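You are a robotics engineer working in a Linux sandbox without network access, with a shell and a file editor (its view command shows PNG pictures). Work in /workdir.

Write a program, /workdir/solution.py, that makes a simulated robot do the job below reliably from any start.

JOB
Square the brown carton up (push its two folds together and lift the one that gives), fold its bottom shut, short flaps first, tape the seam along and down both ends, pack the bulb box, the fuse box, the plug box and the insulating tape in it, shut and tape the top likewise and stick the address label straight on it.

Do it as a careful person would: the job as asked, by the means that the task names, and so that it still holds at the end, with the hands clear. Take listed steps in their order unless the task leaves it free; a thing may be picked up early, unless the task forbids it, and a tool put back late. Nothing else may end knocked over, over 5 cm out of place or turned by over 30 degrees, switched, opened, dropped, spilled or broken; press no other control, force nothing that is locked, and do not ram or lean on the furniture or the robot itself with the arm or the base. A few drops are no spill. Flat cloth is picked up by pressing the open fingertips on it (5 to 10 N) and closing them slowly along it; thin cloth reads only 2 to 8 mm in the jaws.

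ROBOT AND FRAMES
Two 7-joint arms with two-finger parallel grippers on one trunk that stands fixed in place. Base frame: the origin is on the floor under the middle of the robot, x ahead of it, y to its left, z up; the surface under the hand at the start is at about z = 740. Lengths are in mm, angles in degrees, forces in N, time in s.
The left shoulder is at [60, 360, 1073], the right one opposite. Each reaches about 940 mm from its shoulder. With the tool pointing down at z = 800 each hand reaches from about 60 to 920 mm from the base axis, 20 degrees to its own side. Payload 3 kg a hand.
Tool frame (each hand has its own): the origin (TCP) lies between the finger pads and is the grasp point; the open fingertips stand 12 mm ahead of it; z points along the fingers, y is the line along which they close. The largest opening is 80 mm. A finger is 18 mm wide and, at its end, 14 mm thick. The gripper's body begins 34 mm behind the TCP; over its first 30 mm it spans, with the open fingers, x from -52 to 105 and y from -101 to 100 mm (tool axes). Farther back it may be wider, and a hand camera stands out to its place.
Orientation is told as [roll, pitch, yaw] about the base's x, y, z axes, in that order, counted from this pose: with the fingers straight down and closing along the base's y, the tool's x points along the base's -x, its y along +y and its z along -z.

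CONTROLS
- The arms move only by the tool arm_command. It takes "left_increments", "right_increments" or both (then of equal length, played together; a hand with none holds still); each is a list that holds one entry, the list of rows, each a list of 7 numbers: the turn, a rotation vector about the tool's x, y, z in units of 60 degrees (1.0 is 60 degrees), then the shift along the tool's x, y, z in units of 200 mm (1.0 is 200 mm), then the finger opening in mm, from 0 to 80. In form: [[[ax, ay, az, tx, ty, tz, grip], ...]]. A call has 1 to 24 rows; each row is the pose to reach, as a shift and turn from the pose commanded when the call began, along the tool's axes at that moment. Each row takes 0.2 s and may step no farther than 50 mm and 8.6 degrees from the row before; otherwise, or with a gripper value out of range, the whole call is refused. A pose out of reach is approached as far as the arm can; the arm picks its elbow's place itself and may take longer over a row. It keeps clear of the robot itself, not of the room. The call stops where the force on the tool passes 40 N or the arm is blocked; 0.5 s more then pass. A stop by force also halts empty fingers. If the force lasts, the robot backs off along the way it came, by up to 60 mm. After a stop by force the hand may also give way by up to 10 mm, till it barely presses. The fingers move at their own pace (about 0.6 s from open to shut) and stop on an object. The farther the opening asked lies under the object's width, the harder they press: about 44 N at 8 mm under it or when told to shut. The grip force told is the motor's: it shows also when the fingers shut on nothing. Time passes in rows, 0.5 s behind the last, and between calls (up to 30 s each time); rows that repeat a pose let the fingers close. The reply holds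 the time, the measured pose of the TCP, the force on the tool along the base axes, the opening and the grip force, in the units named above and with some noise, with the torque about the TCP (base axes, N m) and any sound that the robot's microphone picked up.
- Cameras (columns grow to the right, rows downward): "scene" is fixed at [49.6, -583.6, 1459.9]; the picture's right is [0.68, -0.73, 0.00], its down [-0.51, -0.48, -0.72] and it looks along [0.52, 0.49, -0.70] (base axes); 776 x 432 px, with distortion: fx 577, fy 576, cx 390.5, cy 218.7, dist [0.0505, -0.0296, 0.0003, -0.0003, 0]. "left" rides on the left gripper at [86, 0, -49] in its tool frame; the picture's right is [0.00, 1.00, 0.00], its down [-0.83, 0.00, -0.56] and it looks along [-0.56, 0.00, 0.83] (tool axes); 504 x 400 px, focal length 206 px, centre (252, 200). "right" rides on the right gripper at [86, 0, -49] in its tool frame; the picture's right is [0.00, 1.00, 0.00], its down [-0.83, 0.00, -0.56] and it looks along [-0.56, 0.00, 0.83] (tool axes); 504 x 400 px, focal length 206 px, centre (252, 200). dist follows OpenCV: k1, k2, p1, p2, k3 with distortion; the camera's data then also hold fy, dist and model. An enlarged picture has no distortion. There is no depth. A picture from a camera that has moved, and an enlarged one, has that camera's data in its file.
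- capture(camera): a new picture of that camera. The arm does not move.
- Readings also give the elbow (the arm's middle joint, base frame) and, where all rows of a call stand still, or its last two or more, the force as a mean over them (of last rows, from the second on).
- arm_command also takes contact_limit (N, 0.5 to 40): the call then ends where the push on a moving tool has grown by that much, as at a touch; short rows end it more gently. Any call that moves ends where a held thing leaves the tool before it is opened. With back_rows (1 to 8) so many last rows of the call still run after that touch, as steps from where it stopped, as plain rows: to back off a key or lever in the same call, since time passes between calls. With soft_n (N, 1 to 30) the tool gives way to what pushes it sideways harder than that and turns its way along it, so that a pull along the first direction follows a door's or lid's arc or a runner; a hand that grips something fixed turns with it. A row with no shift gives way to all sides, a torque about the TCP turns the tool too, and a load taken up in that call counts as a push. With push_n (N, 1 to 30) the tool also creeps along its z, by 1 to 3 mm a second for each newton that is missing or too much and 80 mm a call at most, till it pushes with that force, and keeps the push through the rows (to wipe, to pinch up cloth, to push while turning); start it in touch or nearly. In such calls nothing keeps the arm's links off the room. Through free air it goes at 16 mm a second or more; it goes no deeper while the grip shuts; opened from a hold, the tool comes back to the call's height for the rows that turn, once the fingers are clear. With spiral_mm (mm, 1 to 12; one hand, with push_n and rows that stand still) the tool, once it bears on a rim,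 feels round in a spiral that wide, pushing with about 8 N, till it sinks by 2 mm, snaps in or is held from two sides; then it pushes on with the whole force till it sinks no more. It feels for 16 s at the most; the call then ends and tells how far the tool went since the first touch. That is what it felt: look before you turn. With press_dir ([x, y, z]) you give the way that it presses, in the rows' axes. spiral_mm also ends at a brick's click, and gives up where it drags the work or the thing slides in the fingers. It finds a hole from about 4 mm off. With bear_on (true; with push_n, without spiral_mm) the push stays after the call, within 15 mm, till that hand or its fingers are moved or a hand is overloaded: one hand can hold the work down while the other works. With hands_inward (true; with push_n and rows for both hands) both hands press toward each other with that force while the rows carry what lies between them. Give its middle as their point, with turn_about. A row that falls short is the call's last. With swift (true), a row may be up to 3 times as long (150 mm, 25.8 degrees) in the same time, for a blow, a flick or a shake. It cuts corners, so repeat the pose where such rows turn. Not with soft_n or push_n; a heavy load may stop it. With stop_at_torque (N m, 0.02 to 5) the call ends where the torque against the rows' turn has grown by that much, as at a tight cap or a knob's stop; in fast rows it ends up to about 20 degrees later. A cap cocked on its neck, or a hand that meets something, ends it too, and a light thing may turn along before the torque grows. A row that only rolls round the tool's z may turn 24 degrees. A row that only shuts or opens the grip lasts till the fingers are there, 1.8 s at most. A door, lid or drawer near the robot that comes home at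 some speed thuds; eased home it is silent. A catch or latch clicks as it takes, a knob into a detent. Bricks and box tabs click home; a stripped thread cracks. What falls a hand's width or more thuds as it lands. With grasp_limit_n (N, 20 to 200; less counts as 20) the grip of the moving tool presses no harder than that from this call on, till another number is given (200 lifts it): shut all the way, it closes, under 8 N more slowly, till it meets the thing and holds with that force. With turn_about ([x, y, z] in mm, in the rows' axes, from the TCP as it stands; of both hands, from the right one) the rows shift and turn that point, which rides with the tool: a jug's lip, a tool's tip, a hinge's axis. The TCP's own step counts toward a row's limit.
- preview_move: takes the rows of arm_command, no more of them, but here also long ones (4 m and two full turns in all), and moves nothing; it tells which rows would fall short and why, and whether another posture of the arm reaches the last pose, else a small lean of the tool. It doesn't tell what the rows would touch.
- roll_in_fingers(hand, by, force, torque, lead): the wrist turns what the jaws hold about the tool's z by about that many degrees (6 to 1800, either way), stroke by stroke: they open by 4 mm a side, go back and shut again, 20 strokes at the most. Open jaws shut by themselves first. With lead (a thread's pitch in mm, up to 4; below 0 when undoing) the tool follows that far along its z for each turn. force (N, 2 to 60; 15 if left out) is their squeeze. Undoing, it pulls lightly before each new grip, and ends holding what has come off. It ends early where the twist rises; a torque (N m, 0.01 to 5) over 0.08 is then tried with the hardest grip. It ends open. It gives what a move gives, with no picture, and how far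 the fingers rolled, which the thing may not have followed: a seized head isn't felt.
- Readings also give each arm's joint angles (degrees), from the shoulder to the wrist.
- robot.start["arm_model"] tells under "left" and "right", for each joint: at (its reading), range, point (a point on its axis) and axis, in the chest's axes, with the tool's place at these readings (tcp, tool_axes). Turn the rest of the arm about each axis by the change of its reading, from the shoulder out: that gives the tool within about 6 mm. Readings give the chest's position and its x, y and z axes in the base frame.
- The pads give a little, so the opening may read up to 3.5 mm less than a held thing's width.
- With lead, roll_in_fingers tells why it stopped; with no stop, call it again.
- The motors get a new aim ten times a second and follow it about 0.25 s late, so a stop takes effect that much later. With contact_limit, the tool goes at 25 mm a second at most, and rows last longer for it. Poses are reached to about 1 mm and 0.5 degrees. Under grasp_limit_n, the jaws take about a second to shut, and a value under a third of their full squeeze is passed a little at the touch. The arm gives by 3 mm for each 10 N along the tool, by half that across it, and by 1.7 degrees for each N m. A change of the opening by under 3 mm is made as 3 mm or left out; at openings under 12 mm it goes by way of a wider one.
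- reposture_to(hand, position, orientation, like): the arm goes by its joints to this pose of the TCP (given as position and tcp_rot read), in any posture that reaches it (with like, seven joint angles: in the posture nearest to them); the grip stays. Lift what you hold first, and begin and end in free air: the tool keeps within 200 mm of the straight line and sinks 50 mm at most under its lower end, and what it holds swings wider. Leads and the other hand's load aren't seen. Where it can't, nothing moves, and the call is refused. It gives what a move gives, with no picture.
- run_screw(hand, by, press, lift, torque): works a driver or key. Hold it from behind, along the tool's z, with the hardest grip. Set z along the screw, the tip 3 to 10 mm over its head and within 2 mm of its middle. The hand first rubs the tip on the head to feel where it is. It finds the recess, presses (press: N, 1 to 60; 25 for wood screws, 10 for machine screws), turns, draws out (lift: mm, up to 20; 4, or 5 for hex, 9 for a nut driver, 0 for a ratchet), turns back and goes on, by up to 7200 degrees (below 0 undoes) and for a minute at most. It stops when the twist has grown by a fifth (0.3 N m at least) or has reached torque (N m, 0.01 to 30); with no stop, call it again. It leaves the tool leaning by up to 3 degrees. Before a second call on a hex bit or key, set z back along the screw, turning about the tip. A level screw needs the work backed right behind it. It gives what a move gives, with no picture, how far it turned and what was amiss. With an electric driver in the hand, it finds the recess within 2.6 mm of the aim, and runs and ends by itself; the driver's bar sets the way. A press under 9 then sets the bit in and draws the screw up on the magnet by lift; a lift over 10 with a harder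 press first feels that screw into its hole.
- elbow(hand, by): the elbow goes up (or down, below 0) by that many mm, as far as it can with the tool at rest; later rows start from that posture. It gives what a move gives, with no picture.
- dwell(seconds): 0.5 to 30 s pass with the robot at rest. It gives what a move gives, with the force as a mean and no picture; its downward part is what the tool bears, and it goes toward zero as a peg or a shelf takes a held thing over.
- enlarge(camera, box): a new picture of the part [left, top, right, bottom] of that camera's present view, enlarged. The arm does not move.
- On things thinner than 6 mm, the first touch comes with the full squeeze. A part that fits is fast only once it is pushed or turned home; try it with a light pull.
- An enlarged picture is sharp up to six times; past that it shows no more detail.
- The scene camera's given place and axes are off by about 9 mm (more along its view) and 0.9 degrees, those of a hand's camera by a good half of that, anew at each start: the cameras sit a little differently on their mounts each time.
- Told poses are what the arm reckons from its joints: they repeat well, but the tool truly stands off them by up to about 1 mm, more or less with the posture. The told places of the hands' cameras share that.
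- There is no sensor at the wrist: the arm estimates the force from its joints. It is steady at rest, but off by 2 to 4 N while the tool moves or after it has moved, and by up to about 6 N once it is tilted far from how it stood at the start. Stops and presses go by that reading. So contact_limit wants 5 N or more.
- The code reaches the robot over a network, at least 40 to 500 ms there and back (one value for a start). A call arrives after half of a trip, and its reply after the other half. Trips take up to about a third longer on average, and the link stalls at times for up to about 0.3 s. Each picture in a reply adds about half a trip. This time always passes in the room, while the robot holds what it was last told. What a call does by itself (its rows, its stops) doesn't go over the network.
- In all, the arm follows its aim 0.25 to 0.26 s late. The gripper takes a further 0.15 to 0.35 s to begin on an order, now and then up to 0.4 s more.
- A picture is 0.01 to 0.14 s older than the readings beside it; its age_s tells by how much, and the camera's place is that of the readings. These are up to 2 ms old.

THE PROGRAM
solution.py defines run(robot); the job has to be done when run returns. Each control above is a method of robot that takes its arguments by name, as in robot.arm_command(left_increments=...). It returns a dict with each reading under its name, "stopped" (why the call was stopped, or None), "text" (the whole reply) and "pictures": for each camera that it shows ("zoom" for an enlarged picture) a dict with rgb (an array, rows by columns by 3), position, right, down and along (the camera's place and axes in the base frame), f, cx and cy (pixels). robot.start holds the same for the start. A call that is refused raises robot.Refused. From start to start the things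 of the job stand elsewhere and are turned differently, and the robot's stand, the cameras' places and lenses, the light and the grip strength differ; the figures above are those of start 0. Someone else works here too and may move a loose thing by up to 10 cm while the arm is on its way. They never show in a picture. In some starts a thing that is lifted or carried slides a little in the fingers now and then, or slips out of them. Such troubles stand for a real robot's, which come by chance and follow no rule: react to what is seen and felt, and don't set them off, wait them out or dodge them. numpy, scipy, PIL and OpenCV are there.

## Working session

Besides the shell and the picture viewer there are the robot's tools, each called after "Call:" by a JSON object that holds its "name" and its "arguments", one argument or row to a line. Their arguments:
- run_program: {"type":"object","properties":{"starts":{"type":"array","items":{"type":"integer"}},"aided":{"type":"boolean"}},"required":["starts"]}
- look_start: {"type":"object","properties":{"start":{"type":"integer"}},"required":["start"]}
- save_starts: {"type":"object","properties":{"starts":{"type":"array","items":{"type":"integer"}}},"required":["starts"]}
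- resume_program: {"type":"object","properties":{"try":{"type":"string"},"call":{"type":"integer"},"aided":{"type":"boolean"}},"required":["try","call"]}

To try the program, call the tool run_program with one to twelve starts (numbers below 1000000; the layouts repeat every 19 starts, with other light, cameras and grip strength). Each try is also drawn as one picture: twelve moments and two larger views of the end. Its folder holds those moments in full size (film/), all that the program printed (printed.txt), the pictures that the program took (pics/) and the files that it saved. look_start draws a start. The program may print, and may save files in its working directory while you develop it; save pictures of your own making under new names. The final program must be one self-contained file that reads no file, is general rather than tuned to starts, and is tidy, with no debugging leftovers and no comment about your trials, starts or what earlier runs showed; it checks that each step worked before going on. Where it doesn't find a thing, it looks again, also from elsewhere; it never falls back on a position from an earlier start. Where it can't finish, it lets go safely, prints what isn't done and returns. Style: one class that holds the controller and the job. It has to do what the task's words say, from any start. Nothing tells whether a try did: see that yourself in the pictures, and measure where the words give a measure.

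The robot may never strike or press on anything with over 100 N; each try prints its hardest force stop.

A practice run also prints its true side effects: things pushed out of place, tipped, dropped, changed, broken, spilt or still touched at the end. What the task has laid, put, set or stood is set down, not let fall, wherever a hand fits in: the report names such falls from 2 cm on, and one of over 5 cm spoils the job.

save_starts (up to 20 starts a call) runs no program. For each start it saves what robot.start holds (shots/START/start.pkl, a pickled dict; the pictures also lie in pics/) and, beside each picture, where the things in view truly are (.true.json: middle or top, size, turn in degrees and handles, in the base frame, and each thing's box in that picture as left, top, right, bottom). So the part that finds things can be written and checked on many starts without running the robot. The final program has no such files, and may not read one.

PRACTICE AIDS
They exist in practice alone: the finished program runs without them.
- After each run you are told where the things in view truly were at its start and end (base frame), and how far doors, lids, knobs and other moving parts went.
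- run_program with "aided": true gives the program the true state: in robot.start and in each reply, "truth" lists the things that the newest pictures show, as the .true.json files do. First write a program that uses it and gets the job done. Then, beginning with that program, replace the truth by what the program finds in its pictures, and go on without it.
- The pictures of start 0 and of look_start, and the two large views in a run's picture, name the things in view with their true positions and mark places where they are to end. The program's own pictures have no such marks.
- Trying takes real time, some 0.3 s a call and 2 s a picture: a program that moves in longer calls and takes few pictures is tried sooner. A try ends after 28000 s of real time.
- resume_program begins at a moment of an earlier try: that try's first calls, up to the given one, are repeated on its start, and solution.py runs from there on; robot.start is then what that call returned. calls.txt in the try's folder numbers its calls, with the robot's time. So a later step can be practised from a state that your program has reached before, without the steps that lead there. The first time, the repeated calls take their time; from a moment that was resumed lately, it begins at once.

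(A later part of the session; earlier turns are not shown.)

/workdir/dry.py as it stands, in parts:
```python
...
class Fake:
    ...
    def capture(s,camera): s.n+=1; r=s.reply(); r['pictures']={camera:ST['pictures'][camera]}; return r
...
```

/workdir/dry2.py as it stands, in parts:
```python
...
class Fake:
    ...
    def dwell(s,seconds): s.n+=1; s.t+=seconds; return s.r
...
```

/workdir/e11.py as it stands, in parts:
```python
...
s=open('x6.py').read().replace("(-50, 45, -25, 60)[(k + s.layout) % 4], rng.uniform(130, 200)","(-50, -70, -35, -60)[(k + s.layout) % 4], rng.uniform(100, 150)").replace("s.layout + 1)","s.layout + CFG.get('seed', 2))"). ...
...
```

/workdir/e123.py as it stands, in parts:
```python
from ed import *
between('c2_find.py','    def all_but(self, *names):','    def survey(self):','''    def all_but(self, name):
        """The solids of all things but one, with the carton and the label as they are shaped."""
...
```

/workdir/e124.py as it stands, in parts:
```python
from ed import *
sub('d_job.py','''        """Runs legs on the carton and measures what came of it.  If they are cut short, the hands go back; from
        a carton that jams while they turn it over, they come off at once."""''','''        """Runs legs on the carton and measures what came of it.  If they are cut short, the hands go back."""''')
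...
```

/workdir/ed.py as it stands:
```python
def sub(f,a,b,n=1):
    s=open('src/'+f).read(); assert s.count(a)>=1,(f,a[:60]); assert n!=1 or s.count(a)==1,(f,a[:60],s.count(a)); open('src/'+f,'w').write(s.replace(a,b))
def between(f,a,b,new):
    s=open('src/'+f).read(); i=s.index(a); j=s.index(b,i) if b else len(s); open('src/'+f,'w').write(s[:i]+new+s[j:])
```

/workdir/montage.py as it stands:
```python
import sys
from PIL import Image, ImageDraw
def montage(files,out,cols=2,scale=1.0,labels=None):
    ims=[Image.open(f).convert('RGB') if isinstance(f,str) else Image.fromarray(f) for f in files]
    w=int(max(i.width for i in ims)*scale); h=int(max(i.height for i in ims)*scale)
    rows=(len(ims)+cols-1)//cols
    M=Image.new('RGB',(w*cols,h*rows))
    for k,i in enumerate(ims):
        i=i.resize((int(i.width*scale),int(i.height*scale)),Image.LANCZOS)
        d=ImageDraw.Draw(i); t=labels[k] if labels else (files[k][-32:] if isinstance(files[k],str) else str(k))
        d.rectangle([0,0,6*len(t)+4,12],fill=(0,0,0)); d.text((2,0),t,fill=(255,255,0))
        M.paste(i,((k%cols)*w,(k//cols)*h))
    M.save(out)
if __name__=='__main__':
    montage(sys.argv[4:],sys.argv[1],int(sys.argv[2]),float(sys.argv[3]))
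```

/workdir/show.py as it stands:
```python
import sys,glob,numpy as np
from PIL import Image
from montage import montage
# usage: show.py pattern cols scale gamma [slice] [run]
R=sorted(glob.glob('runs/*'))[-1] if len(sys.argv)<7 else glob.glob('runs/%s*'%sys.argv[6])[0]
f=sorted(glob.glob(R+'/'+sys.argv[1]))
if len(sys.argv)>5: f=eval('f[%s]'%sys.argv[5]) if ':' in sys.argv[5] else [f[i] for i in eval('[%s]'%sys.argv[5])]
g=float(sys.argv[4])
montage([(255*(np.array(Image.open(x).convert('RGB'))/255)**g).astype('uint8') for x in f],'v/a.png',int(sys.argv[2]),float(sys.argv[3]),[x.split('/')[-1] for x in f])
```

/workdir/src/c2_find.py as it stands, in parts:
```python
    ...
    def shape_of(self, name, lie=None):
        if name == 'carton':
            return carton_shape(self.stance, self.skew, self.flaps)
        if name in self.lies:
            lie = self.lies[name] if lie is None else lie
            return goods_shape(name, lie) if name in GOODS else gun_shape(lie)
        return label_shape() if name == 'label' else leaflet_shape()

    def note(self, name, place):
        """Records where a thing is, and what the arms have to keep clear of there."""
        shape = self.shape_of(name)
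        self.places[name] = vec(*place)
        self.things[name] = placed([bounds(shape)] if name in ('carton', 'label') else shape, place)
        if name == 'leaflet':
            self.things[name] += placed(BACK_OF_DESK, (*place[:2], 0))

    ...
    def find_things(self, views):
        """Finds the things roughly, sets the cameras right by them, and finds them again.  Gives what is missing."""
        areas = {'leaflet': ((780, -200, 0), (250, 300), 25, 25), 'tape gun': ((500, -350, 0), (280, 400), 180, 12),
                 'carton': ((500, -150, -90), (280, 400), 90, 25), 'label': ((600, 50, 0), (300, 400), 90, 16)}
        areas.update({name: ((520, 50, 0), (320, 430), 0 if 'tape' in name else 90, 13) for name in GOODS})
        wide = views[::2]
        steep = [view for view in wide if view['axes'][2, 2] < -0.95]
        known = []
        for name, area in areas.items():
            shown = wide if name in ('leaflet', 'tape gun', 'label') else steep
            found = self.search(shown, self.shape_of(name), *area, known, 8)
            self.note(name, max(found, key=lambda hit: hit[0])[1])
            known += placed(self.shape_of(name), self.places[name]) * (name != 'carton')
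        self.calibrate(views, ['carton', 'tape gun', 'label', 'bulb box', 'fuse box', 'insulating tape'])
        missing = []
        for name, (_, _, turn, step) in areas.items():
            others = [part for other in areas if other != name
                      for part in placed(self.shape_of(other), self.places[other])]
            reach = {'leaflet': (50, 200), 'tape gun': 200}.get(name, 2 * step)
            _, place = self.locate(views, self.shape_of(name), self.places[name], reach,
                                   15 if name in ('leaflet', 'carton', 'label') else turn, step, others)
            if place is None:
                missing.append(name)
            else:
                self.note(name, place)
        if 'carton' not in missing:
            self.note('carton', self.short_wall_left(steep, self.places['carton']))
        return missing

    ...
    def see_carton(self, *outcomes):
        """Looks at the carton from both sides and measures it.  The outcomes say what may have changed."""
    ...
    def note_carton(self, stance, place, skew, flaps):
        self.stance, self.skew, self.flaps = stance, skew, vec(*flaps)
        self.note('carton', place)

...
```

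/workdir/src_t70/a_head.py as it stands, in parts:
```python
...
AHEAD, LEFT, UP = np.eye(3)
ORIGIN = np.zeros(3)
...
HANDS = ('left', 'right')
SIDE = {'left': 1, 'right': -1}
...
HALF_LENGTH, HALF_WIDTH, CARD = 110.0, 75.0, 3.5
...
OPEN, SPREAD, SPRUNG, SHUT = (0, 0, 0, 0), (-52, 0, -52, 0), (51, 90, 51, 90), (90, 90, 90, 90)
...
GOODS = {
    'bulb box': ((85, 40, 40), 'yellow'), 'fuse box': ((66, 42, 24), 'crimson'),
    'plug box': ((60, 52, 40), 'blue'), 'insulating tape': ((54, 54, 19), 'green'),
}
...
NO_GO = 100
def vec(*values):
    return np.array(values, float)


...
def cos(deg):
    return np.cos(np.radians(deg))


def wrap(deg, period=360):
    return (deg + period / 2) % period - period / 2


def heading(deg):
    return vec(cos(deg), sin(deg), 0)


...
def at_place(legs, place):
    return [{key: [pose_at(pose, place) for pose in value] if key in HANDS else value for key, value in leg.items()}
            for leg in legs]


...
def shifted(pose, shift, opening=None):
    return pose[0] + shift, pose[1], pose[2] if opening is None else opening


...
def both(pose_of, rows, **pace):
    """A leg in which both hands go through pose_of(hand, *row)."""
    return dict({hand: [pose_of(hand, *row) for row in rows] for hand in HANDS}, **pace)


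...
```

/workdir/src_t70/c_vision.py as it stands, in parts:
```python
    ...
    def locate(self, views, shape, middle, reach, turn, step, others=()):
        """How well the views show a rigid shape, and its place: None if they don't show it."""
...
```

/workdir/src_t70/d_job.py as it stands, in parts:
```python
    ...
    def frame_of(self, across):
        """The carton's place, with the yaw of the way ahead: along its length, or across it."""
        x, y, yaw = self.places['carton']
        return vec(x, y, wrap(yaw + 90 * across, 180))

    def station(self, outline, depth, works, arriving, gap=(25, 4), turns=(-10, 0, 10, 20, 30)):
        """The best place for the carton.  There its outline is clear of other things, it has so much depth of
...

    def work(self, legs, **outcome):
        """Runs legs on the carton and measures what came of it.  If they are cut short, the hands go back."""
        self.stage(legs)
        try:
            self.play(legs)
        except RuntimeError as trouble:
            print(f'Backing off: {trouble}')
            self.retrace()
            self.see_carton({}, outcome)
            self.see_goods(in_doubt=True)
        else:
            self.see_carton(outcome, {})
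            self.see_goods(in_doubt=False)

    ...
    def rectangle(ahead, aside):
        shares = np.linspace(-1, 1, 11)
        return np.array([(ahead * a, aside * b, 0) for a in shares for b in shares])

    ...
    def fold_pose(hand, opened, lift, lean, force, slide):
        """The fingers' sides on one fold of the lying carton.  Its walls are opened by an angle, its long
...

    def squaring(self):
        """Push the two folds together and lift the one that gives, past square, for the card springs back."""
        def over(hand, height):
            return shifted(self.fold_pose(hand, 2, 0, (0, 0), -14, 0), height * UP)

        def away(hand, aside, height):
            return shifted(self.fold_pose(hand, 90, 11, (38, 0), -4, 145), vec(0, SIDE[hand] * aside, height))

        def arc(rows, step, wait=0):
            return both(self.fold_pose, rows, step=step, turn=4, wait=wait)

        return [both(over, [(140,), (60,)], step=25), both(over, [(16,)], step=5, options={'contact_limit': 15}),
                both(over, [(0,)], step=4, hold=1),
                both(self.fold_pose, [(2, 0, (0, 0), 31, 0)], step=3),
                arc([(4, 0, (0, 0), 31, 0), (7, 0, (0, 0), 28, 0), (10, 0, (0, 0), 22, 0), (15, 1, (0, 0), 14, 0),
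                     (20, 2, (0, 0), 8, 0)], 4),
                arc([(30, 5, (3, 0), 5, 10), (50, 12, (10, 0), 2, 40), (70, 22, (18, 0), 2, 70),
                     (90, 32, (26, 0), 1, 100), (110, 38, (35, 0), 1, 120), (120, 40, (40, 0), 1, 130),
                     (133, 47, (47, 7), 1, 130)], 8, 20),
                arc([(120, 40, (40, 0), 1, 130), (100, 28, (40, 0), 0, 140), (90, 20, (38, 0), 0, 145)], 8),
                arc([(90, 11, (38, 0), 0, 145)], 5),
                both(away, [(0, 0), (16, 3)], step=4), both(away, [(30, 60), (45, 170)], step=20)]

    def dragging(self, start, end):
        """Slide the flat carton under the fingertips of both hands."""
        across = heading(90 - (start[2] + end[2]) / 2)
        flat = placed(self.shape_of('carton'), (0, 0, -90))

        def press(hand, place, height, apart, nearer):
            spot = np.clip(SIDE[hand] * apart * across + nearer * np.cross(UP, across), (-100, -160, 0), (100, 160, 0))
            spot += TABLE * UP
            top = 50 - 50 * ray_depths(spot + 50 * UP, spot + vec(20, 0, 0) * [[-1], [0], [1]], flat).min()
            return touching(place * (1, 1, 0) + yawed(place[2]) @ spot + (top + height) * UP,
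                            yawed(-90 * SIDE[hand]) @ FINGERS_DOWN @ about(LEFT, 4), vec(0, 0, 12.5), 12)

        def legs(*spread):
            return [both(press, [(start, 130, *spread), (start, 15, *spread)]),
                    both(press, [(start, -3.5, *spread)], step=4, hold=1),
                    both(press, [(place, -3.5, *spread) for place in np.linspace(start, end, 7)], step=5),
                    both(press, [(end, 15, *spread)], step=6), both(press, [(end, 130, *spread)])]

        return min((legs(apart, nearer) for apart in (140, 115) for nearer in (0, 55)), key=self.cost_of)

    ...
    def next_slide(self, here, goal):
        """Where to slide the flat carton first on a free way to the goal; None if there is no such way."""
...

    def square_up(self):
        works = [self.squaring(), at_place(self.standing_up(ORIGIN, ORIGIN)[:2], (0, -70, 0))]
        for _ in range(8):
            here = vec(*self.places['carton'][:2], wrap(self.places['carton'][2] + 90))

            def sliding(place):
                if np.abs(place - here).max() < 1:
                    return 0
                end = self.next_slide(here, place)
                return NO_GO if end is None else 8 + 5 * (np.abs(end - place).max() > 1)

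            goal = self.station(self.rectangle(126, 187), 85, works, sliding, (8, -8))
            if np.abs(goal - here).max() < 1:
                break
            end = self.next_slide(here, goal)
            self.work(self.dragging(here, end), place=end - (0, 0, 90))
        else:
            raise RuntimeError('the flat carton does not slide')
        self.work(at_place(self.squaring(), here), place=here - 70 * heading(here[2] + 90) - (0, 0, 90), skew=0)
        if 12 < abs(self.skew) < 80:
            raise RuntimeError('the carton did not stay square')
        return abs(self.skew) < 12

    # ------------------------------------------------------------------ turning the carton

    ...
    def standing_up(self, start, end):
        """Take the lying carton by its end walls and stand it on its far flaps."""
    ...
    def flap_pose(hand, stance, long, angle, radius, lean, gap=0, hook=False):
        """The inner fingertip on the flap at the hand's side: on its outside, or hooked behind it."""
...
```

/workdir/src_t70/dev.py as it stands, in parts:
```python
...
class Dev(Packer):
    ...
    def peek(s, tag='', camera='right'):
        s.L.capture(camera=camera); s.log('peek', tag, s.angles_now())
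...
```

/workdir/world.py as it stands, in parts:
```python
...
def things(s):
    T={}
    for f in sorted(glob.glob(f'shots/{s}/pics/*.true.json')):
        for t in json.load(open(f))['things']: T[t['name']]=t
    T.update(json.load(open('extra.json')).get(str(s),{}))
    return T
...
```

```bash
cd /workdir && for r in runs/129_* runs/130_*; do echo $r; grep -E '^# |STOP' $r/log.txt | cut -c1-200; done
```

```text
runs/129_start165
# (0, 0) 0 12:2.0 15:2.0 18:2.0 21:2.0 23:2.0 28:2.0 30:2.0 34:2.0
#  free 2.0
# (0, 0) 8 13:2.0 16:2.0 18:2.0 21:6.0
#  free 2.0
# (8, 0) 8 13:2.0 15:5.6
#  free 2.0
# (0, -8) 8 12:2.0 16:2.0 18:2.0 22:6.0
#  free 2.0
# (8, -8) 8 12:2.0 15:5.4
#  free 2.0
# (-8, 8) 8 13:2.0 16:2.0 19:2.0 22:2.0 26:2.0 29:2.0 33:2.0 35:2.0
#  free 2.0
# (16, -16) 8 11:2.0 17:2.0 19:2.0 22:5.0 25:5.0 28:4.8 33:4.6 35:4.6
#  free 2.0
# (0, -16) 0 14:2.0 17:2.0 20:2.0 23:2.0 26:2.0 29:2.0 32:2.0 36:2.0
#  free 2.0
runs/130_start168
# (0, 0) 0 12:2.0 16:2.0 20:2.0 24:2.5 27:2.7 32:3.1 34:3.2
#  free 2.0
# (0, 0) 8 13:2.0 15:2.0 19:6.0
#  free 2.0
# (8, 0) 8 11:2.0 15:2.0 19:2.0 22:2.1 25:4.9 29:5.0 32:5.3
117 arm_com t191  STOP stopped in row 3 (left hand): the force on the tool passed its limit at 40 N (the readings are from after the stop); the commanded pose is now the measured one |l [441 -48 756] 
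```

```bash
cd /workdir && python3 - <<'E'
from ed import *
between('d_job.py','    def squaring(self):','    def dragging(self, start, end):','''    def squaring(self, opened=2):
        """Push the two folds together and lift the one that gives, past square, for the card springs back.  A flat
        carton is raised a little before it is pushed hard, so that its lower corner is free to sag."""
        def on_folds(hand, force, height=0):
            lean = max(0, opened - 44)
            pose = self.fold_pose(hand, opened + lean / 10, lean / 10, (lean, 0), force, HALF_WIDTH * (1 - cos(opened)))
            return shifted(pose, height * UP)

        def away(hand, aside, height):
            return shifted(self.fold_pose(hand, 90, 11, (38, 0), -4, 145), vec(0, SIDE[hand] * aside, height))

        def arc(rows, step, wait=0):
            rows = [row for row in rows if row[0] > opened + 4]
            return [both(self.fold_pose, rows, step=step, turn=4, wait=wait)] if rows else []

        return [both(on_folds, [(-14, 140), (-14, 60)], step=25),
                both(on_folds, [(-14, 16)], step=5, options={'contact_limit': 15}),
                both(on_folds, [(-14, 0)], step=4, hold=1), both(on_folds, [(16 if opened < 10 else 6, 0)], step=3),
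                *arc([(7, 2.8, (0, 0), 16, 0), (7, 2.8, (4, 0), 31, 0), (10, 4, (4, 0), 28, 0), (15, 6, (3, 0), 17, 0),
                      (20, 7, (3, 0), 9, 0)], 2),
                *arc([(30, 8, (3, 0), 5, 10), (50, 13, (10, 0), 2, 40), (70, 22, (18, 0), 2, 70),
                      (90, 32, (26, 0), 1, 100), (110, 38, (35, 0), 1, 120), (120, 40, (40, 0), 1, 130),
                      (133, 47, (47, 7), 1, 130)], 8, 20),
                *arc([(120, 40, (40, 0), 1, 130), (100, 28, (40, 0), 0, 140), (90, 20, (38, 0), 0, 145)], 8),
                *arc([(90, 11, (38, 0), 0, 145)], 5),
                both(away, [(0, 0), (16, 3)], step=4), both(away, [(30, 60), (45, 170)], step=20)]

''')
between('d_job.py','    def square_up(self):','    # ------------------------------------------------------------------ turning the carton','''    def slide_to_square(self):
        """Slides the flat carton to where there is room to square it and to stand it up."""
        works = [self.squaring(), at_place(self.standing_up(ORIGIN, ORIGIN)[:2], (0, -70, 0))]
        for _ in range(8):
            here = vec(*self.places['carton'][:2], wrap(self.places['carton'][2] + 90))

            def sliding(place):
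                if np.abs(place - here).max() < 1:
                    return 0
                end = self.next_slide(here, place)
                return NO_GO if end is None else 8 + 5 * (np.abs(end - place).max() > 1)

            goal = self.station(self.rectangle(126, 187), 85, works, sliding, (8, -8))
            if np.abs(goal - here).max() < 1:
                return
            end = self.next_slide(here, goal)
            self.work(self.dragging(here, end), place=end - (0, 0, 90))
        raise RuntimeError('the flat carton does not slide')

    def square_up(self):
        if self.skew > 80:
            self.slide_to_square()
        if self.skew > 12:
            here = vec(*self.places['carton'][:2], wrap(self.places['carton'][2] + 90))
            self.work(at_place(self.squaring(90 - self.skew), here),
                      place=here - 70 * heading(here[2] + 90) - (0, 0, 90), skew=0)
        return abs(self.skew) <= 12

''')
sub('c2_find.py',"""            _, place = self.locate(views, self.shape_of(name), self.places[name], reach,
                                   15 if name in ('leaflet', 'carton', 'label') else turn, step, others)
            if place is None:""","""            quality, place = self.locate(views, self.shape_of(name), self.places[name], reach,
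                                         15 if name in ('leaflet', 'carton', 'label') else turn, step, others)
            if quality < (0.3 if name == 'label' else 0.1):""")
E
cat ed.py; sed -n 90,96p src/d_job.py; sed -n 287,304p src/a_head.py
cat > x83.py <<'E'

class Exp(Dev):
    def run(s):
        s.aim = {h: (*s.pose(h), 80) for h in HANDS}; s.trail = []
        s.note('label', (738, 99, 8)); s.note_carton('lying', (529, -319, -100), 17.7, OPEN)
        play = s.play
        def stepwise(legs):
            for leg in legs:
                play([leg])
                if len(legs) > 5: s.peek('', 'scene')
        s.play = stepwise
        s.log(s.square_up())
E
python3 mk.py from=126_start165:1 exp=x83.py
```

```text
def sub(f,a,b,n=1):
    s=open('src/'+f).read(); assert s.count(a)>=1,(f,a[:60]); assert n!=1 or s.count(a)==1,(f,a[:60],s.count(a)); open('src/'+f,'w').write(s.replace(a,b))
def between(f,a,b,new):
    s=open('src/'+f).read(); i=s.index(a); j=s.index(b,i) if b else len(s); open('src/'+f,'w').write(s[:i]+new+s[j:])
        return touching(folds[hand] + squeeze, axes, spot, 40)

    def squaring(self, opened=2):
        """Push the two folds together and lift the one that gives, past square, for the card springs back.  A flat
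        carton is raised a little before it is pushed hard, so that its lower corner is free to sag."""
        def on_folds(hand, force, height=0):
            lean = max(0, opened - 44)
def rows_between(start, leg, step, turn):
    """Steps of the hands from their poses through those of a leg, all hands in time."""
    paths = {hand: leg[hand] for hand in HANDS if hand in leg}
    rows, last = {hand: [] for hand in paths}, dict(start)
    for i in range(max(len(path) for path in paths.values())):
        goals = {hand: path[min(i, len(path) - 1)] for hand, path in paths.items()}
        count = int(max(max(np.linalg.norm(goal[0] - last[hand][0]) / step,
                            angle_between(goal[1], last[hand][1]) / turn) for hand, goal in goals.items()) + 0.999)
        for hand, (position, axes, opening) in goals.items():
            swing = Rotation.from_matrix(last[hand][1].T @ axes).as_rotvec()
            rows[hand] += [(last[hand][0] + share * (position - last[hand][0]),
                            last[hand][1] @ Rotation.from_rotvec(share * swing).as_matrix(), opening)
                           for share in np.linspace(0, 1, max(count, 1) + 1)[1:]]
        last.update(goals)
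    return rows


def increment(start, pose):
126_start165 call 60
```

```bash
cd /workdir && python3 - <<'E'
from ed import *
sub('d_job.py','''    def work(self, legs, **outcome):
        """Runs legs on the carton and measures what came of it.  If they are cut short, the hands go back."""''','''    def work(self, legs, *halfway, **outcome):
        """Runs legs on the carton and measures what came of it: the outcome, nothing, or something halfway.
        If they are cut short, the hands go back."""''')
sub('d_job.py',"self.see_carton({}, outcome)","self.see_carton({}, outcome, *halfway)")
sub('d_job.py',"""            self.see_carton(outcome, {})
""","""            self.see_carton(outcome, {}, *halfway)
""")
sub('d_job.py',"""            self.work(at_place(self.squaring(90 - self.skew), here),
                      place=here - 70 * heading(here[2] + 90) - (0, 0, 90), skew=0)
""","""            end = here - 70 * heading(here[2] + 90) - (0, 0, 90)
            self.work(at_place(self.squaring(90 - self.skew), here),
                      *[{'place': end, 'skew': skew} for skew in (25, 45, 65)], place=end, skew=0)
""")
E
python3 mk.py from=126_start165:1 exp=x83.py; tail -2 runs/126_start165/calls.txt
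```

```text
126_start165 call 60
146 282.5 s reposture_to
147 284.4 s reposture_to
```

Call:
{"name": "resume_program", "arguments": {
  "try": "126_start165",
  "call": 147,
  "aided": true
}}

```text
start 165: the program ran to its end; ended at 378 s after 63 calls; force stops 1, the hardest at 41 N; side effects: none; picture: runs/131_start165/film.png
truly, at the start (base frame, mm): brown carton middle [621.0, -154.0, 742.0], turned -91.0 degrees; bulb box middle [577.0, 95.0, 760.0], turned 3.0 degrees; brown carton inside top [576.0, -153.0, 818.0], turned -91.0 degrees; fuse box middle [505.0, 190.0, 752.0], turned -87.0 degrees; plug box middle [641.0, 180.0, 760.0], turned -59.0 degrees; insulating tape middle [575.0, 21.0, 749.0], turned -105.0 degrees; address label middle [738.0, 99.0, 815.0], turned -82.0 degrees; brown carton back bottom flap middle [529.0, -302.0, 751.0], turned to 0.0 degrees (shut 90.0, open 0.0); brown carton right bottom flap middle [533.0, -337.0, 744.0], turned to -0.0 degrees (shut 90.0, open 0.0); brown carton front bottom flap middle [532.0, -152.0, 742.0], turned to 0.0 degrees (shut 90.0, open 0.0); brown carton left bottom flap middle [537.0, -117.0, 748.0], turned to 0.0 degrees (shut 90.0, open 0.0); brown carton back wall middle [618.0, -304.0, 751.0], turned to 178.0 degrees (shut 90.0, open 0.0); brown carton right wall middle [618.0, -339.0, 744.0], turned to 2.0 degrees (shut 90.0, open 0.0); brown carton left wall middle [622.0, -119.0, 748.0], turned to 2.0 degrees (shut 90.0, open 0.0); brown carton back top flap middle [707.0, -305.0, 751.0], turned to 0.0 degrees (shut 90.0, open 0.0); label feeder middle [764.0, 102.0, 777.0], turned -82.0 degrees
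truly, at the end (base frame, mm): brown carton middle [528.0, -333.0, 742.0], turned -100.0 degrees; bulb box middle [577.0, 95.0, 760.0], turned 3.0 degrees; fuse box middle [505.0, 190.0, 752.0], turned -87.0 degrees; plug box middle [641.0, 180.0, 760.0], turned -59.0 degrees; insulating tape middle [575.0, 21.0, 749.0], turned -105.0 degrees; address label middle [738.0, 99.0, 815.0], turned -82.0 degrees; brown carton right bottom flap middle [424.0, -432.0, 818.0], turned to -0.1 degrees (shut 90.0, open 0.0); brown carton back bottom flap middle [439.0, -325.0, 895.0], turned to 0.6 degrees (shut 90.0, open 0.0); brown carton right wall middle [508.0, -447.0, 819.0], turned to 87.1 degrees (shut 90.0, open 0.0); brown carton back wall middle [527.0, -340.0, 895.0], turned to 92.9 degrees (shut 90.0, open 0.0); label feeder middle [764.0, 102.0, 777.0], turned -82.0 degrees; brown carton left bottom flap middle [463.0, -212.0, 819.0], turned to 0.3 degrees (shut 90.0, open 0.0); brown carton right top flap middle [592.0, -461.0, 818.0], turned to -0.0 degrees (shut 90.0, open 0.0); brown carton back top flap middle [614.0, -356.0, 895.0], turned to 0.0 degrees (shut 90.0, open 0.0); brown carton left wall middle [547.0, -226.0, 819.0], turned to 87.1 degrees (shut 90.0, open 0.0)
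truly, parts that move: brown carton back bottom flap turns from 90 (shut) to 0 (open) degrees: 0 at the start, 0 to 0.6 on the way, 0.6 at the end; brown carton right bottom flap turns from 90 (shut) to 0 (open) degrees: -0 at the start, -0.1 to -0 on the way, -0.1 at the end; brown carton front bottom flap turns from 90 (shut) to 0 (open) degrees: 0 at the start, 0 to 0.1 on the way, 0.1 at the end; brown carton left bottom flap turns from 90 (shut) to 0 (open) degrees: 0 at the start, 0 to 0.4 on the way, 0.3 at the end; brown carton back wall turns from 90 (shut) to 0 (open) degrees: 178 at the start, 48.4 to 178 on the way, 92.9 at the end; brown carton right wall turns from 90 (shut) to 0 (open) degrees: 2 at the start, 2 to 131.6 on the way, 87.1 at the end; brown carton left wall turns from 90 (shut) to 0 (open) degrees: 2 at the start, 2 to 131.6 on the way, 87.1 at the end; brown carton back top flap turns from 90 (shut) to 0 (open) degrees: 0 at the start, 0 to 0 on the way, 0 at the end
Backing off: stopped in row 3 (left hand): the force on the tool passed its limit at 41 N (the readings are from after the stop); the commanded pose is now the measured one
```

```bash
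cd /workdir && for r in runs/131_*; do echo $r; grep -vE 'capture|enlarge' $r/log.txt | cut -c1-250 | sed 's/T\[[^]]*\]//g; s/q\[[^]]*\]//g'; done
```

```text
runs/131_start165
62 repostu t289   |l [610 282 1074] [1 -8 -55] F[-1 -1 0]  w79.7 g0 
63 repostu t291   |l [555 -168 895] [0 -28 -100] F[-1 0 0]  w79.7 g0 
64 repostu t292   |r [423 -524 1090] [0 0 40] F[-1 0 -1]  w79.5 g0 
65 repostu t294   |r [503 -466 1034] [0 0 80] F[-2 0 2]  w79.5 g0 
66 arm_com t297   |l [555 -169 815] [0 -28 -100] F[0 1 2]  w39.7 g0  |r [503 -466 954] [0 0 80] F[0 -1 1]  w39.5 g0 
# peek W72/108/72 F-0/-0/0/0 z742.0 tilt0
68 arm_com t300 {'contact_limit': 15}  |l [556 -169 770] [0 -28 -100] F[-1 1 1]  w39.7 g0  |r [503 -466 909] [0 0 80] F[-2 1 2]  w39.5 g0 
# peek W72/108/72 F-0/-0/0/0 z742.0 tilt0
70 arm_com t302   |l [555 -169 755] [0 -28 -100] F[-1 0 1]  w39.8 g1  |r [503 -466 893] [0 0 80] F[-1 2 2]  w39.5 g0 
# peek W72/108/72 F-0/-0/0/0 z742.0 tilt0
72 arm_com t304   |l [554 -175 758] [0 -28 -100] F[0 2 -1]  w39.7 g0  |r [504 -459 890] [0 0 80] F[-1 1 1]  w39.5 g0 
# peek W74/106/74 F0/-0/0/0 z742.0 tilt0
74 arm_com t310   |l [539 -288 886] [0 -39 -101] F[2 29 3]  w40.1 g1  |r [492 -529 897] [0 1 79] F[-3 -28 1]  w39.6 g0 
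75 arm_com t311  STOP stopped in row 3 (left hand): the force on the tool passed its limit at 41 N (the readings are from after the stop); the commanded pose is now the measured one |l [539 -294 890] [0 -41 -101] F[0 1 1]  w39.7 g0 
# RETRACE
76 arm_com t312   |l [540 -293 890] [0 -41 -101] F[-1 1 0]  w39.7 g0  |r [493 -526 897] [0 -1 79] F[-1 0 1]  w39.5 g0 
77 arm_com t318   |l [554 -179 764] [0 -28 -100] F[0 0 2]  w39.7 g0  |r [503 -465 890] [0 0 80] F[-1 0 1]  w39.5 g0 
78 arm_com t323   |l [556 -168 895] [0 -28 -100] F[0 0 0]  w39.7 g0  |r [503 -467 1034] [0 0 80] F[-1 1 -1]  w39.5 g0 
79 arm_com t325   |l [556 -168 895] [0 -28 -100] F[0 0 0]  w79.7 g0  |r [503 -467 1034] [0 0 80] F[-1 1 -1]  w79.5 g0 
80 arm_com t326   |l [556 -168 895] [0 -28 -100] F[0 0 0]  w79.7 g0  |r [503 -467 1034] [0 0 80] F[0 1 -1]  w79.5 g0 
81 repostu t328   |l [504 -203 996] [-8 -15 -84] F[0 0 -1]  w79.7 g0 
82 repostu t330   |l [462 -193 1105] [0 -1 -62] F[-1 0 0]  w79.7 g0 
83 repostu t331   |r [453 -440 1104] [0 -1 58] F[-1 0 0]  w79.5 g0 
84 arm_com t332   |l [462 -193 1105] [0 -1 -62] F[-1 -1 1]  w79.7 g0  |r [453 -440 1104] [0 -1 58] F[-1 0 0]  w79.5 g0 
# carton lying [526.5 -336.6 -100.2] moved [-2.5 -17.6 -0.2] err [-1 -0.1 -0.2] skew 3.1 [5 2 2 1] ly0.59 ly0.87 ly0.87 ly0.58 ly0.40 ly0.47 W87/93/87 F-/-0/0/0 z742.0 tilt0
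# again bulb box
89 repostu t339   |l [538 -34 1065] [-15 12 -2] F[0 1 0]  w79.7 g0 
90 repostu t340   |l [567 143 1030] [-6 34 67] F[0 0 1]  w79.7 g0 
91 repostu t342   |r [330 -560 1130] [0 0 0] F[-1 0 0]  w79.5 g0 
92 arm_com t344   |l [567 144 1030] [-6 34 67] F[0 0 1]  w79.7 g0 
95 repostu t347   |l [541 148 1041] [-14 18 23] F[0 1 -1]  w79.7 g0 
96 repostu t348   |l [523 162 1055] [-9 8 -16] F[1 -1 0]  w79.7 g0 
97 repostu t350   |l [514 184 1077] [0 9 -55] F[1 -1 -1]  w79.7 g0 
98 arm_com t351   |l [514 184 1076] [0 9 -55] F[0 -1 -1]  w79.7 g0 
# again bulb box [576.9 94.5 2.4] (85, 40, 40) tilt 0 q0.26 err [-0.1 -0.5 -0.6] 
# again fuse box
101 repostu t354   |l [479 146 1030] [6 34 -86] F[-1 0 0]  w79.7 g0 
102 arm_com t355   |l [478 146 1030] [6 34 -86] F[0 0 -1]  w79.7 g0 
105 repostu t358   |l [476 293 1076] [0 9 -75] F[-1 1 0]  w79.7 g0 
106 arm_com t360   |l [476 295 1076] [0 9 -75] F[-1 -1 0]  w79.7 g0 
# again fuse box [503.9 189.9 -87.1] (66, 42, 24) tilt 0 q0.37 err [-1.1 -0.1 -0.1] 
# again plug box
109 repostu t363   |l [601 147 1031] [6 34 -106] F[-2 2 -1]  w79.7 g0 
110 arm_com t364   |l [601 147 1030] [6 34 -106] F[-2 1 -2]  w79.7 g0 
# again plug box [639.7 180.5 -59.4] (60, 52, 40) tilt 0 q0.69 err [-1.3 0.5 -0.4] 
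# again insulating tape
113 repostu t367   |l [566 126 1005] [7 10 -50] F[0 1 1]  w79.7 g0 
114 repostu t369   |l [553 93 1008] [-9 10 7] F[0 1 0]  w79.7 g0 
115 repostu t371   |l [565 70 1030] [-6 34 66] F[0 1 0]  w79.7 g0 
116 arm_com t372   |l [565 70 1030] [-6 34 67] F[1 0 0]  w79.7 g0 
119 repostu t375   |l [527 78 1048] [-13 12 2] F[0 -1 1]  w79.7 g0 
120 repostu t377   |l [512 110 1077] [0 9 -55] F[0 -1 0]  w79.7 g0 
121 arm_com t378   |l [512 110 1076] [0 9 -55] F[0 -1 0]  w79.7 g0 
# again insulating tape [574.4 21.2 -1.5] (54, 54, 19) tilt 0 q0.52 err [-0.6 0.2 -0 ] 
# True
```

```bash
cd /workdir && ls runs/131_start165/film runs/131_start165/pics | tr '\n' ' ' | tail -c 700; python3 - <<'E'
import glob,json,numpy as np
from PIL import Image
from montage import montage
R='runs/131_start165/'
f=sorted(glob.glob(R+'film/*'))[-4:]+sorted(glob.glob(R+'pics/*scene.png'))[-2:]
def c(x):
    i=Image.open(x).convert('RGB'); k=i.width/776; return np.array(i.crop((200*k,60*k,600*k,400*k)).resize((560,476)))
montage([(255*(c(i)/255)**0.7).astype('uint8') for i in f],'v/a.png',3,1.0,[x[-14:] for x in f])
E
```

```text
 06_297s.png 07_302s.png 08_304s.png 09_323s.png 10_360s.png 11_378s.png  runs/131_start165/pics: 185_scene.json 185_scene.png 187_scene.json 187_scene.png 189_scene.json 189_scene.png 191_scene.json 191_scene.png 204_zoom.json 204_zoom.png 205_zoom.json 205_zoom.png 206_zoom.json 206_zoom.png 207_zoom.json 207_zoom.png 213_left.json 213_left.png 214_zoom.json 214_zoom.png 219_left.json 219_left.png 220_zoom.json 220_zoom.png 223_left.json 223_left.png 224_zoom.json 224_zoom.png 228_left.json 228_left.png 229_zoom.json 229_zoom.png 232_left.json 232_left.png 233_zoom.json 233_zoom.png 238_left.json 238_left.png 239_zoom.json 239_zoom.png 243_left.json 243_left.png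 244_zoom.json 244_zoom.png 
```

View /workdir/v/a.png

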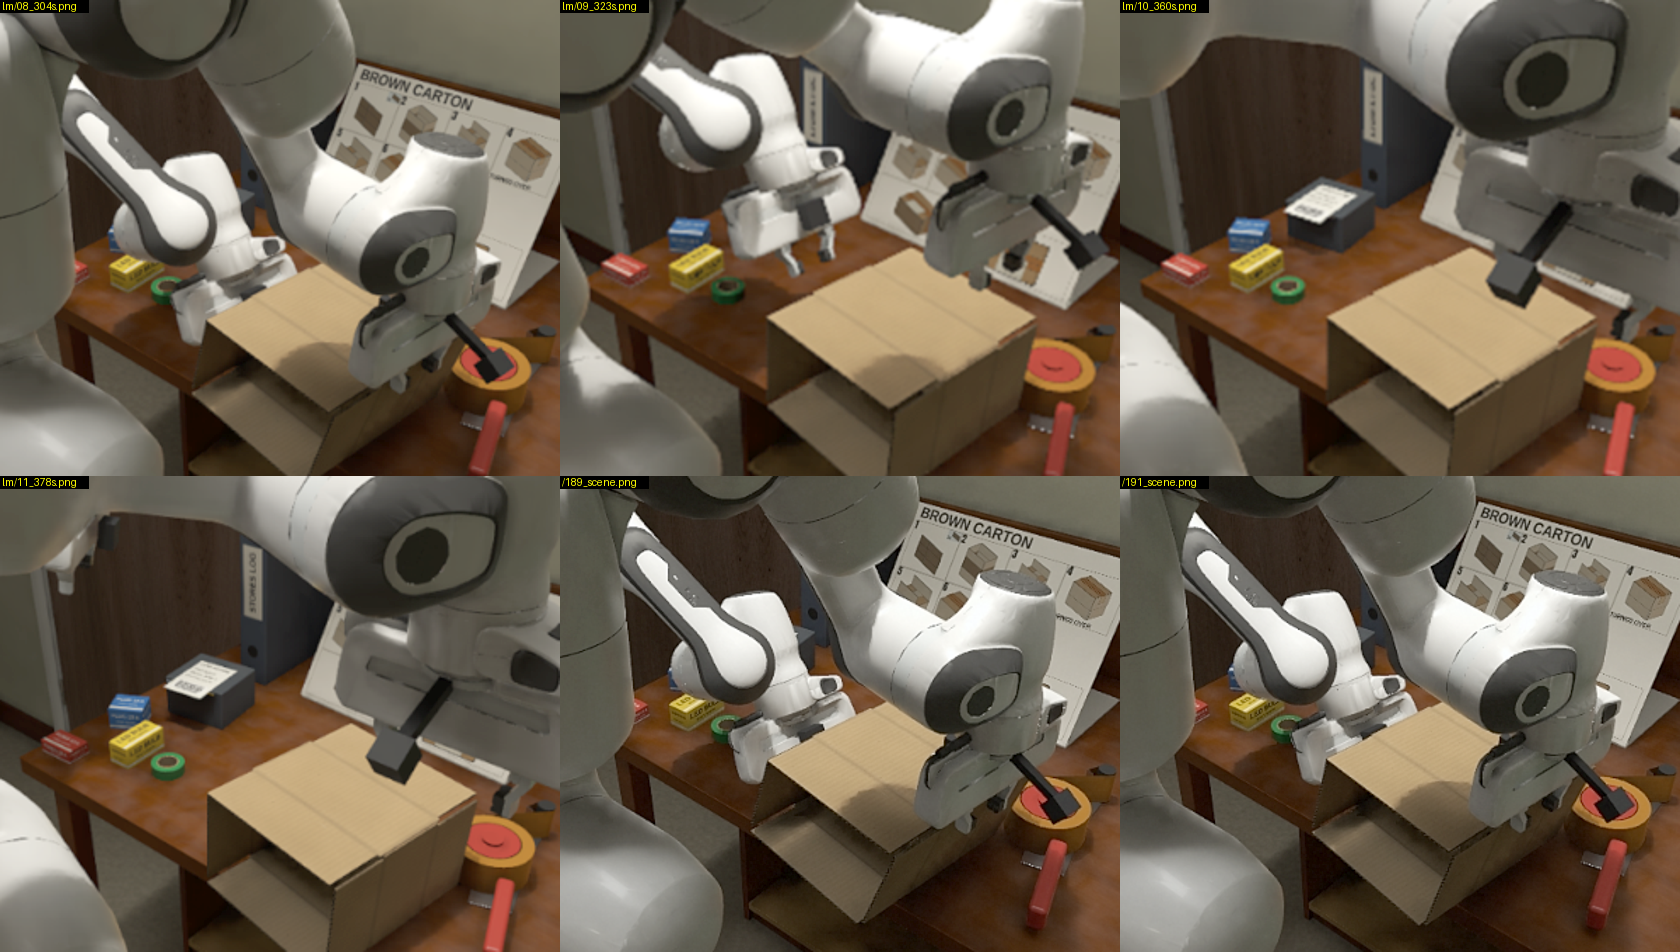

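```bash
cd /workdir && cat > x84.py <<'E'

class Exp(Dev):
    def setup(s):
        s.aim = {h: (*s.pose(h), 80) for h in HANDS}; s.trail = []
        for g in GOODS: s.things.pop(g, None)
        s.packed = set(GOODS); s.stance, s.skew, s.flaps = 'upright', -2, vec(*SPRUNG)
        s.note('label', (738, 99, 8)); s.note('carton', (581.1, -65.8, 30.2))
    def run(s):
        s.setup(); frame = s.frame_of(False)
        def tips(hand, *row): return s.flap_pose(hand, 'upright', True, *row)
        for row in [(75, 45, 42), (60, 48, 42), (45, 50, 42, 5), (40, 62, 42, 7), (35, 75, 42, 9), (30, 100, 42, 12), (20, 150, 42, 20)]:
            s.play(at_place([both(tips, [row], step=15)], frame)); s.peek(str(row), 'scene'); s.L.capture(camera='left')
        s.L.dwell(seconds=10); s.peek('later', 'scene')
        s.see_carton(); s.peek('looked', 'scene')
E
python3 mk.py from=126_start165:1 exp=x84.py
```

```text
126_start165 call 60
```

Call:
{"name": "resume_program", "arguments": {
  "try": "124_start165",
  "call": 617,
  "aided": true
}}

```text
start 165: the program ran to its end; ended at 1340 s after 31 calls; force stops 0; side effects: none; picture: runs/132_start165/film.png
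truly, at the start (base frame, mm): brown carton middle [621.0, -154.0, 742.0], turned -91.0 degrees; bulb box middle [577.0, 95.0, 760.0], turned 3.0 degrees; brown carton inside top [576.0, -153.0, 818.0], turned -91.0 degrees; fuse box middle [505.0, 190.0, 752.0], turned -87.0 degrees; plug box middle [641.0, 180.0, 760.0], turned -59.0 degrees; insulating tape middle [575.0, 21.0, 749.0], turned -105.0 degrees; address label middle [738.0, 99.0, 815.0], turned -82.0 degrees; brown carton back bottom flap middle [529.0, -302.0, 751.0], turned to 0.0 degrees (shut 90.0, open 0.0); brown carton right bottom flap middle [533.0, -337.0, 744.0], turned to -0.0 degrees (shut 90.0, open 0.0); brown carton front bottom flap middle [532.0, -152.0, 742.0], turned to 0.0 degrees (shut 90.0, open 0.0); brown carton left bottom flap middle [537.0, -117.0, 748.0], turned to 0.0 degrees (shut 90.0, open 0.0); brown carton back wall middle [618.0, -304.0, 751.0], turned to 178.0 degrees (shut 90.0, open 0.0); brown carton right wall middle [618.0, -339.0, 744.0], turned to 2.0 degrees (shut 90.0, open 0.0); brown carton left wall middle [622.0, -119.0, 748.0], turned to 2.0 degrees (shut 90.0, open 0.0); brown carton back top flap middle [707.0, -305.0, 751.0], turned to 0.0 degrees (shut 90.0, open 0.0); label feeder middle [764.0, 102.0, 777.0], turned -82.0 degrees
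truly, at the end (base frame, mm): brown carton middle [540.0, 2.0, 792.0], turned 30.0 degrees; plug box middle [560.0, -24.0, 763.0], turned 30.0 degrees; insulating tape middle [561.0, -26.0, 793.0], turned 44.0 degrees; address label middle [738.0, 99.0, 815.0], turned -82.0 degrees; brown carton front top flap middle [552.0, -18.0, 873.0], turned to 37.6 degrees (shut 90.0, open 0.0); brown carton back top flap middle [607.0, -103.0, 867.0], turned to 50.6 degrees (shut 90.0, open 0.0); brown carton left top flap middle [517.0, -99.0, 839.0], turned to 89.6 degrees (shut 90.0, open 0.0); brown carton right top flap middle [645.0, -27.0, 840.0], turned to 88.6 degrees (shut 90.0, open 0.0); brown carton left wall middle [484.0, -119.0, 792.0], turned to 88.0 degrees (shut 90.0, open 0.0); brown carton back wall middle [622.0, -128.0, 792.0], turned to 92.0 degrees (shut 90.0, open 0.0); brown carton right wall middle [678.0, -7.0, 792.0], turned to 88.0 degrees (shut 90.0, open 0.0); brown carton front bottom flap middle [559.0, -31.0, 742.0], turned to 90.0 degrees (shut 90.0, open 0.0); brown carton right bottom flap middle [645.0, -27.0, 745.0], turned to 89.7 degrees (shut 90.0, open 0.0); label feeder middle [764.0, 102.0, 777.0], turned -82.0 degrees
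truly, parts that move: brown carton back bottom flap turns from 90 (shut) to 0 (open) degrees: 0 at the start, 0 to 0 on the way, 0 at the end; brown carton right bottom flap turns from 90 (shut) to 0 (open) degrees: -0 at the start, -0 to 89.7 on the way, 89.7 at the end; brown carton front bottom flap turns from 90 (shut) to 0 (open) degrees: 0 at the start, 0 to 90 on the way, 90 at the end; brown carton left bottom flap turns from 90 (shut) to 0 (open) degrees: 0 at the start, 0 to 0 on the way, 0 at the end; brown carton back wall turns from 90 (shut) to 0 (open) degrees: 178 at the start, 92 to 178 on the way, 92 at the end; brown carton right wall turns from 90 (shut) to 0 (open) degrees: 2 at the start, 2 to 88 on the way, 88 at the end; brown carton left wall turns from 90 (shut) to 0 (open) degrees: 2 at the start, 2 to 88 on the way, 88 at the end; brown carton back top flap turns from 90 (shut) to 0 (open) degrees: 0 at the start, 0 to 87 on the way, 50.6 at the end
```

```bash
cd /workdir && for r in runs/132_*; do echo $r; grep -vE 'capture|enlarge' $r/log.txt | cut -c1-250 | sed 's/T\[[^]]*\]//g'; done; python3 show.py 'pics/*left.png' 4 0.75 0.6 ':' 132
```

```text
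runs/132_start165
62 arm_com t1309   |l [545 -3 838] [-42 0 30] F[1 2 2]  w80.0 g0 q[38 28 1 119 119 15 -46] |r [617 -128 837] [42 0 30] F[-2 1 4]  w80.0 g0 q[2 37 12 104 38 59 -43]
# peek (75, 45, 42) W88/92/88 F76/89/76/90 z792.0 tilt90
65 arm_com t1310   |l [543 -1 849] [-42 0 30] F[-1 0 1]  w80.0 g0 q[38 26 1 120 117 14 -44] |r [619 -132 848] [42 0 30] F[-1 -1 1]  w80.0 g0 q[1 36 12 104 38 61 -43]
# peek (60, 48, 42) W88/92/88 F63/89/61/90 z792.0 tilt90
68 arm_com t1312   |l [534 16 856] [-42 0 30] F[0 2 1]  w80.0 g0 q[38 23 1 124 117 15 -44] |r [628 -148 855] [42 0 30] F[-2 0 2]  w80.0 g0 q[0 36 12 103 37 63 -43]
# peek (45, 50, 42, 5) W88/92/88 F43/89/51/90 z792.0 tilt90
71 arm_com t1314   |l [535 13 868] [-42 0 30] F[0 1 -1]  w80.0 g0 q[37 22 2 124 114 14 -41] |r [627 -146 868] [42 0 30] F[-2 0 1]  w80.0 g0 q[0 35 12 103 37 63 -42]
# peek (40, 62, 42, 7) W88/92/88 F38/89/51/90 z792.0 tilt90
74 arm_com t1315   |l [536 12 883] [-42 0 30] F[0 1 1]  w80.0 g0 q[37 20 2 125 110 14 -37] |r [626 -145 881] [42 0 30] F[-3 0 2]  w80.0 g0 q[0 33 12 104 37 64 -41]
# peek (35, 75, 42, 9) W88/92/88 F38/89/51/90 z792.0 tilt90
77 arm_com t1317   |l [538 8 909] [-42 0 30] F[0 1 0]  w80.0 g0 q[36 17 4 126 103 12 -30] |r [624 -141 908] [42 0 30] F[-3 0 0]  w80.0 g0 q[0 30 12 104 37 66 -40]
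# peek (30, 100, 42, 12) W88/92/88 F38/89/51/90 z792.0 tilt90
80 arm_com t1319   |l [535 15 963] [-41 0 30] F[-1 1 -1]  w80.0 g0 q[36 9 4 131 88 12 -14] |r [628 -147 962] [42 0 30] F[-3 0 2]  w80.0 g0 q[-1 26 12 103 36 72 -37]
# peek (20, 150, 42, 20) W88/92/88 F38/89/51/90 z792.0 tilt90
83 dwell t1331 {'seconds': 10}  |l [535 14 963] [-42 0 30] F[-1 0 -1]  w80.0 g0 q[36 9 4 131 88 12 -14] |r [628 -147 963] [42 0 30] F[-2 0 2]  w80.0 g0 q[-1 26 12 103 36 72 -37]
# peek later W88/92/88 F38/89/51/90 z792.0 tilt90
85 repostu t1333   |l [519 -35 1056] [-32 -15 -22] F[1 1 0]  w80.0 g0 q[34 3 2 123 45 39 -22]
86 repostu t1335   |l [514 61 1106] [0 -1 -62] F[0 -1 -1]  w80.0 g0 q[32 -2 1 116 0 65 -29]
87 repostu t1337   |r [506 -187 1106] [0 -1 58] F[-1 -1 1]  w80.0 g0 q[11 -14 10 129 3 64 -39]
88 arm_com t1338   |l [514 60 1106] [0 -1 -62] F[0 1 1]  w80.0 g0 q[32 -2 1 116 0 65 -29] |r [506 -187 1106] [0 -1 58] F[0 -1 2]  w80.0 g0 q[11 -14 10 129 3 65 -39]
# carton upright [580.8 -64 30.2] moved [-0.3 1.8 0 ] err [-0.2 -1 0.2] skew -2.1 [52 86 49 90] up0.73 W88/92/88 F38/89/51/90 z792.0 tilt90
# peek looked W88/92/88 F38/89/51/90 z792.0 tilt90
```

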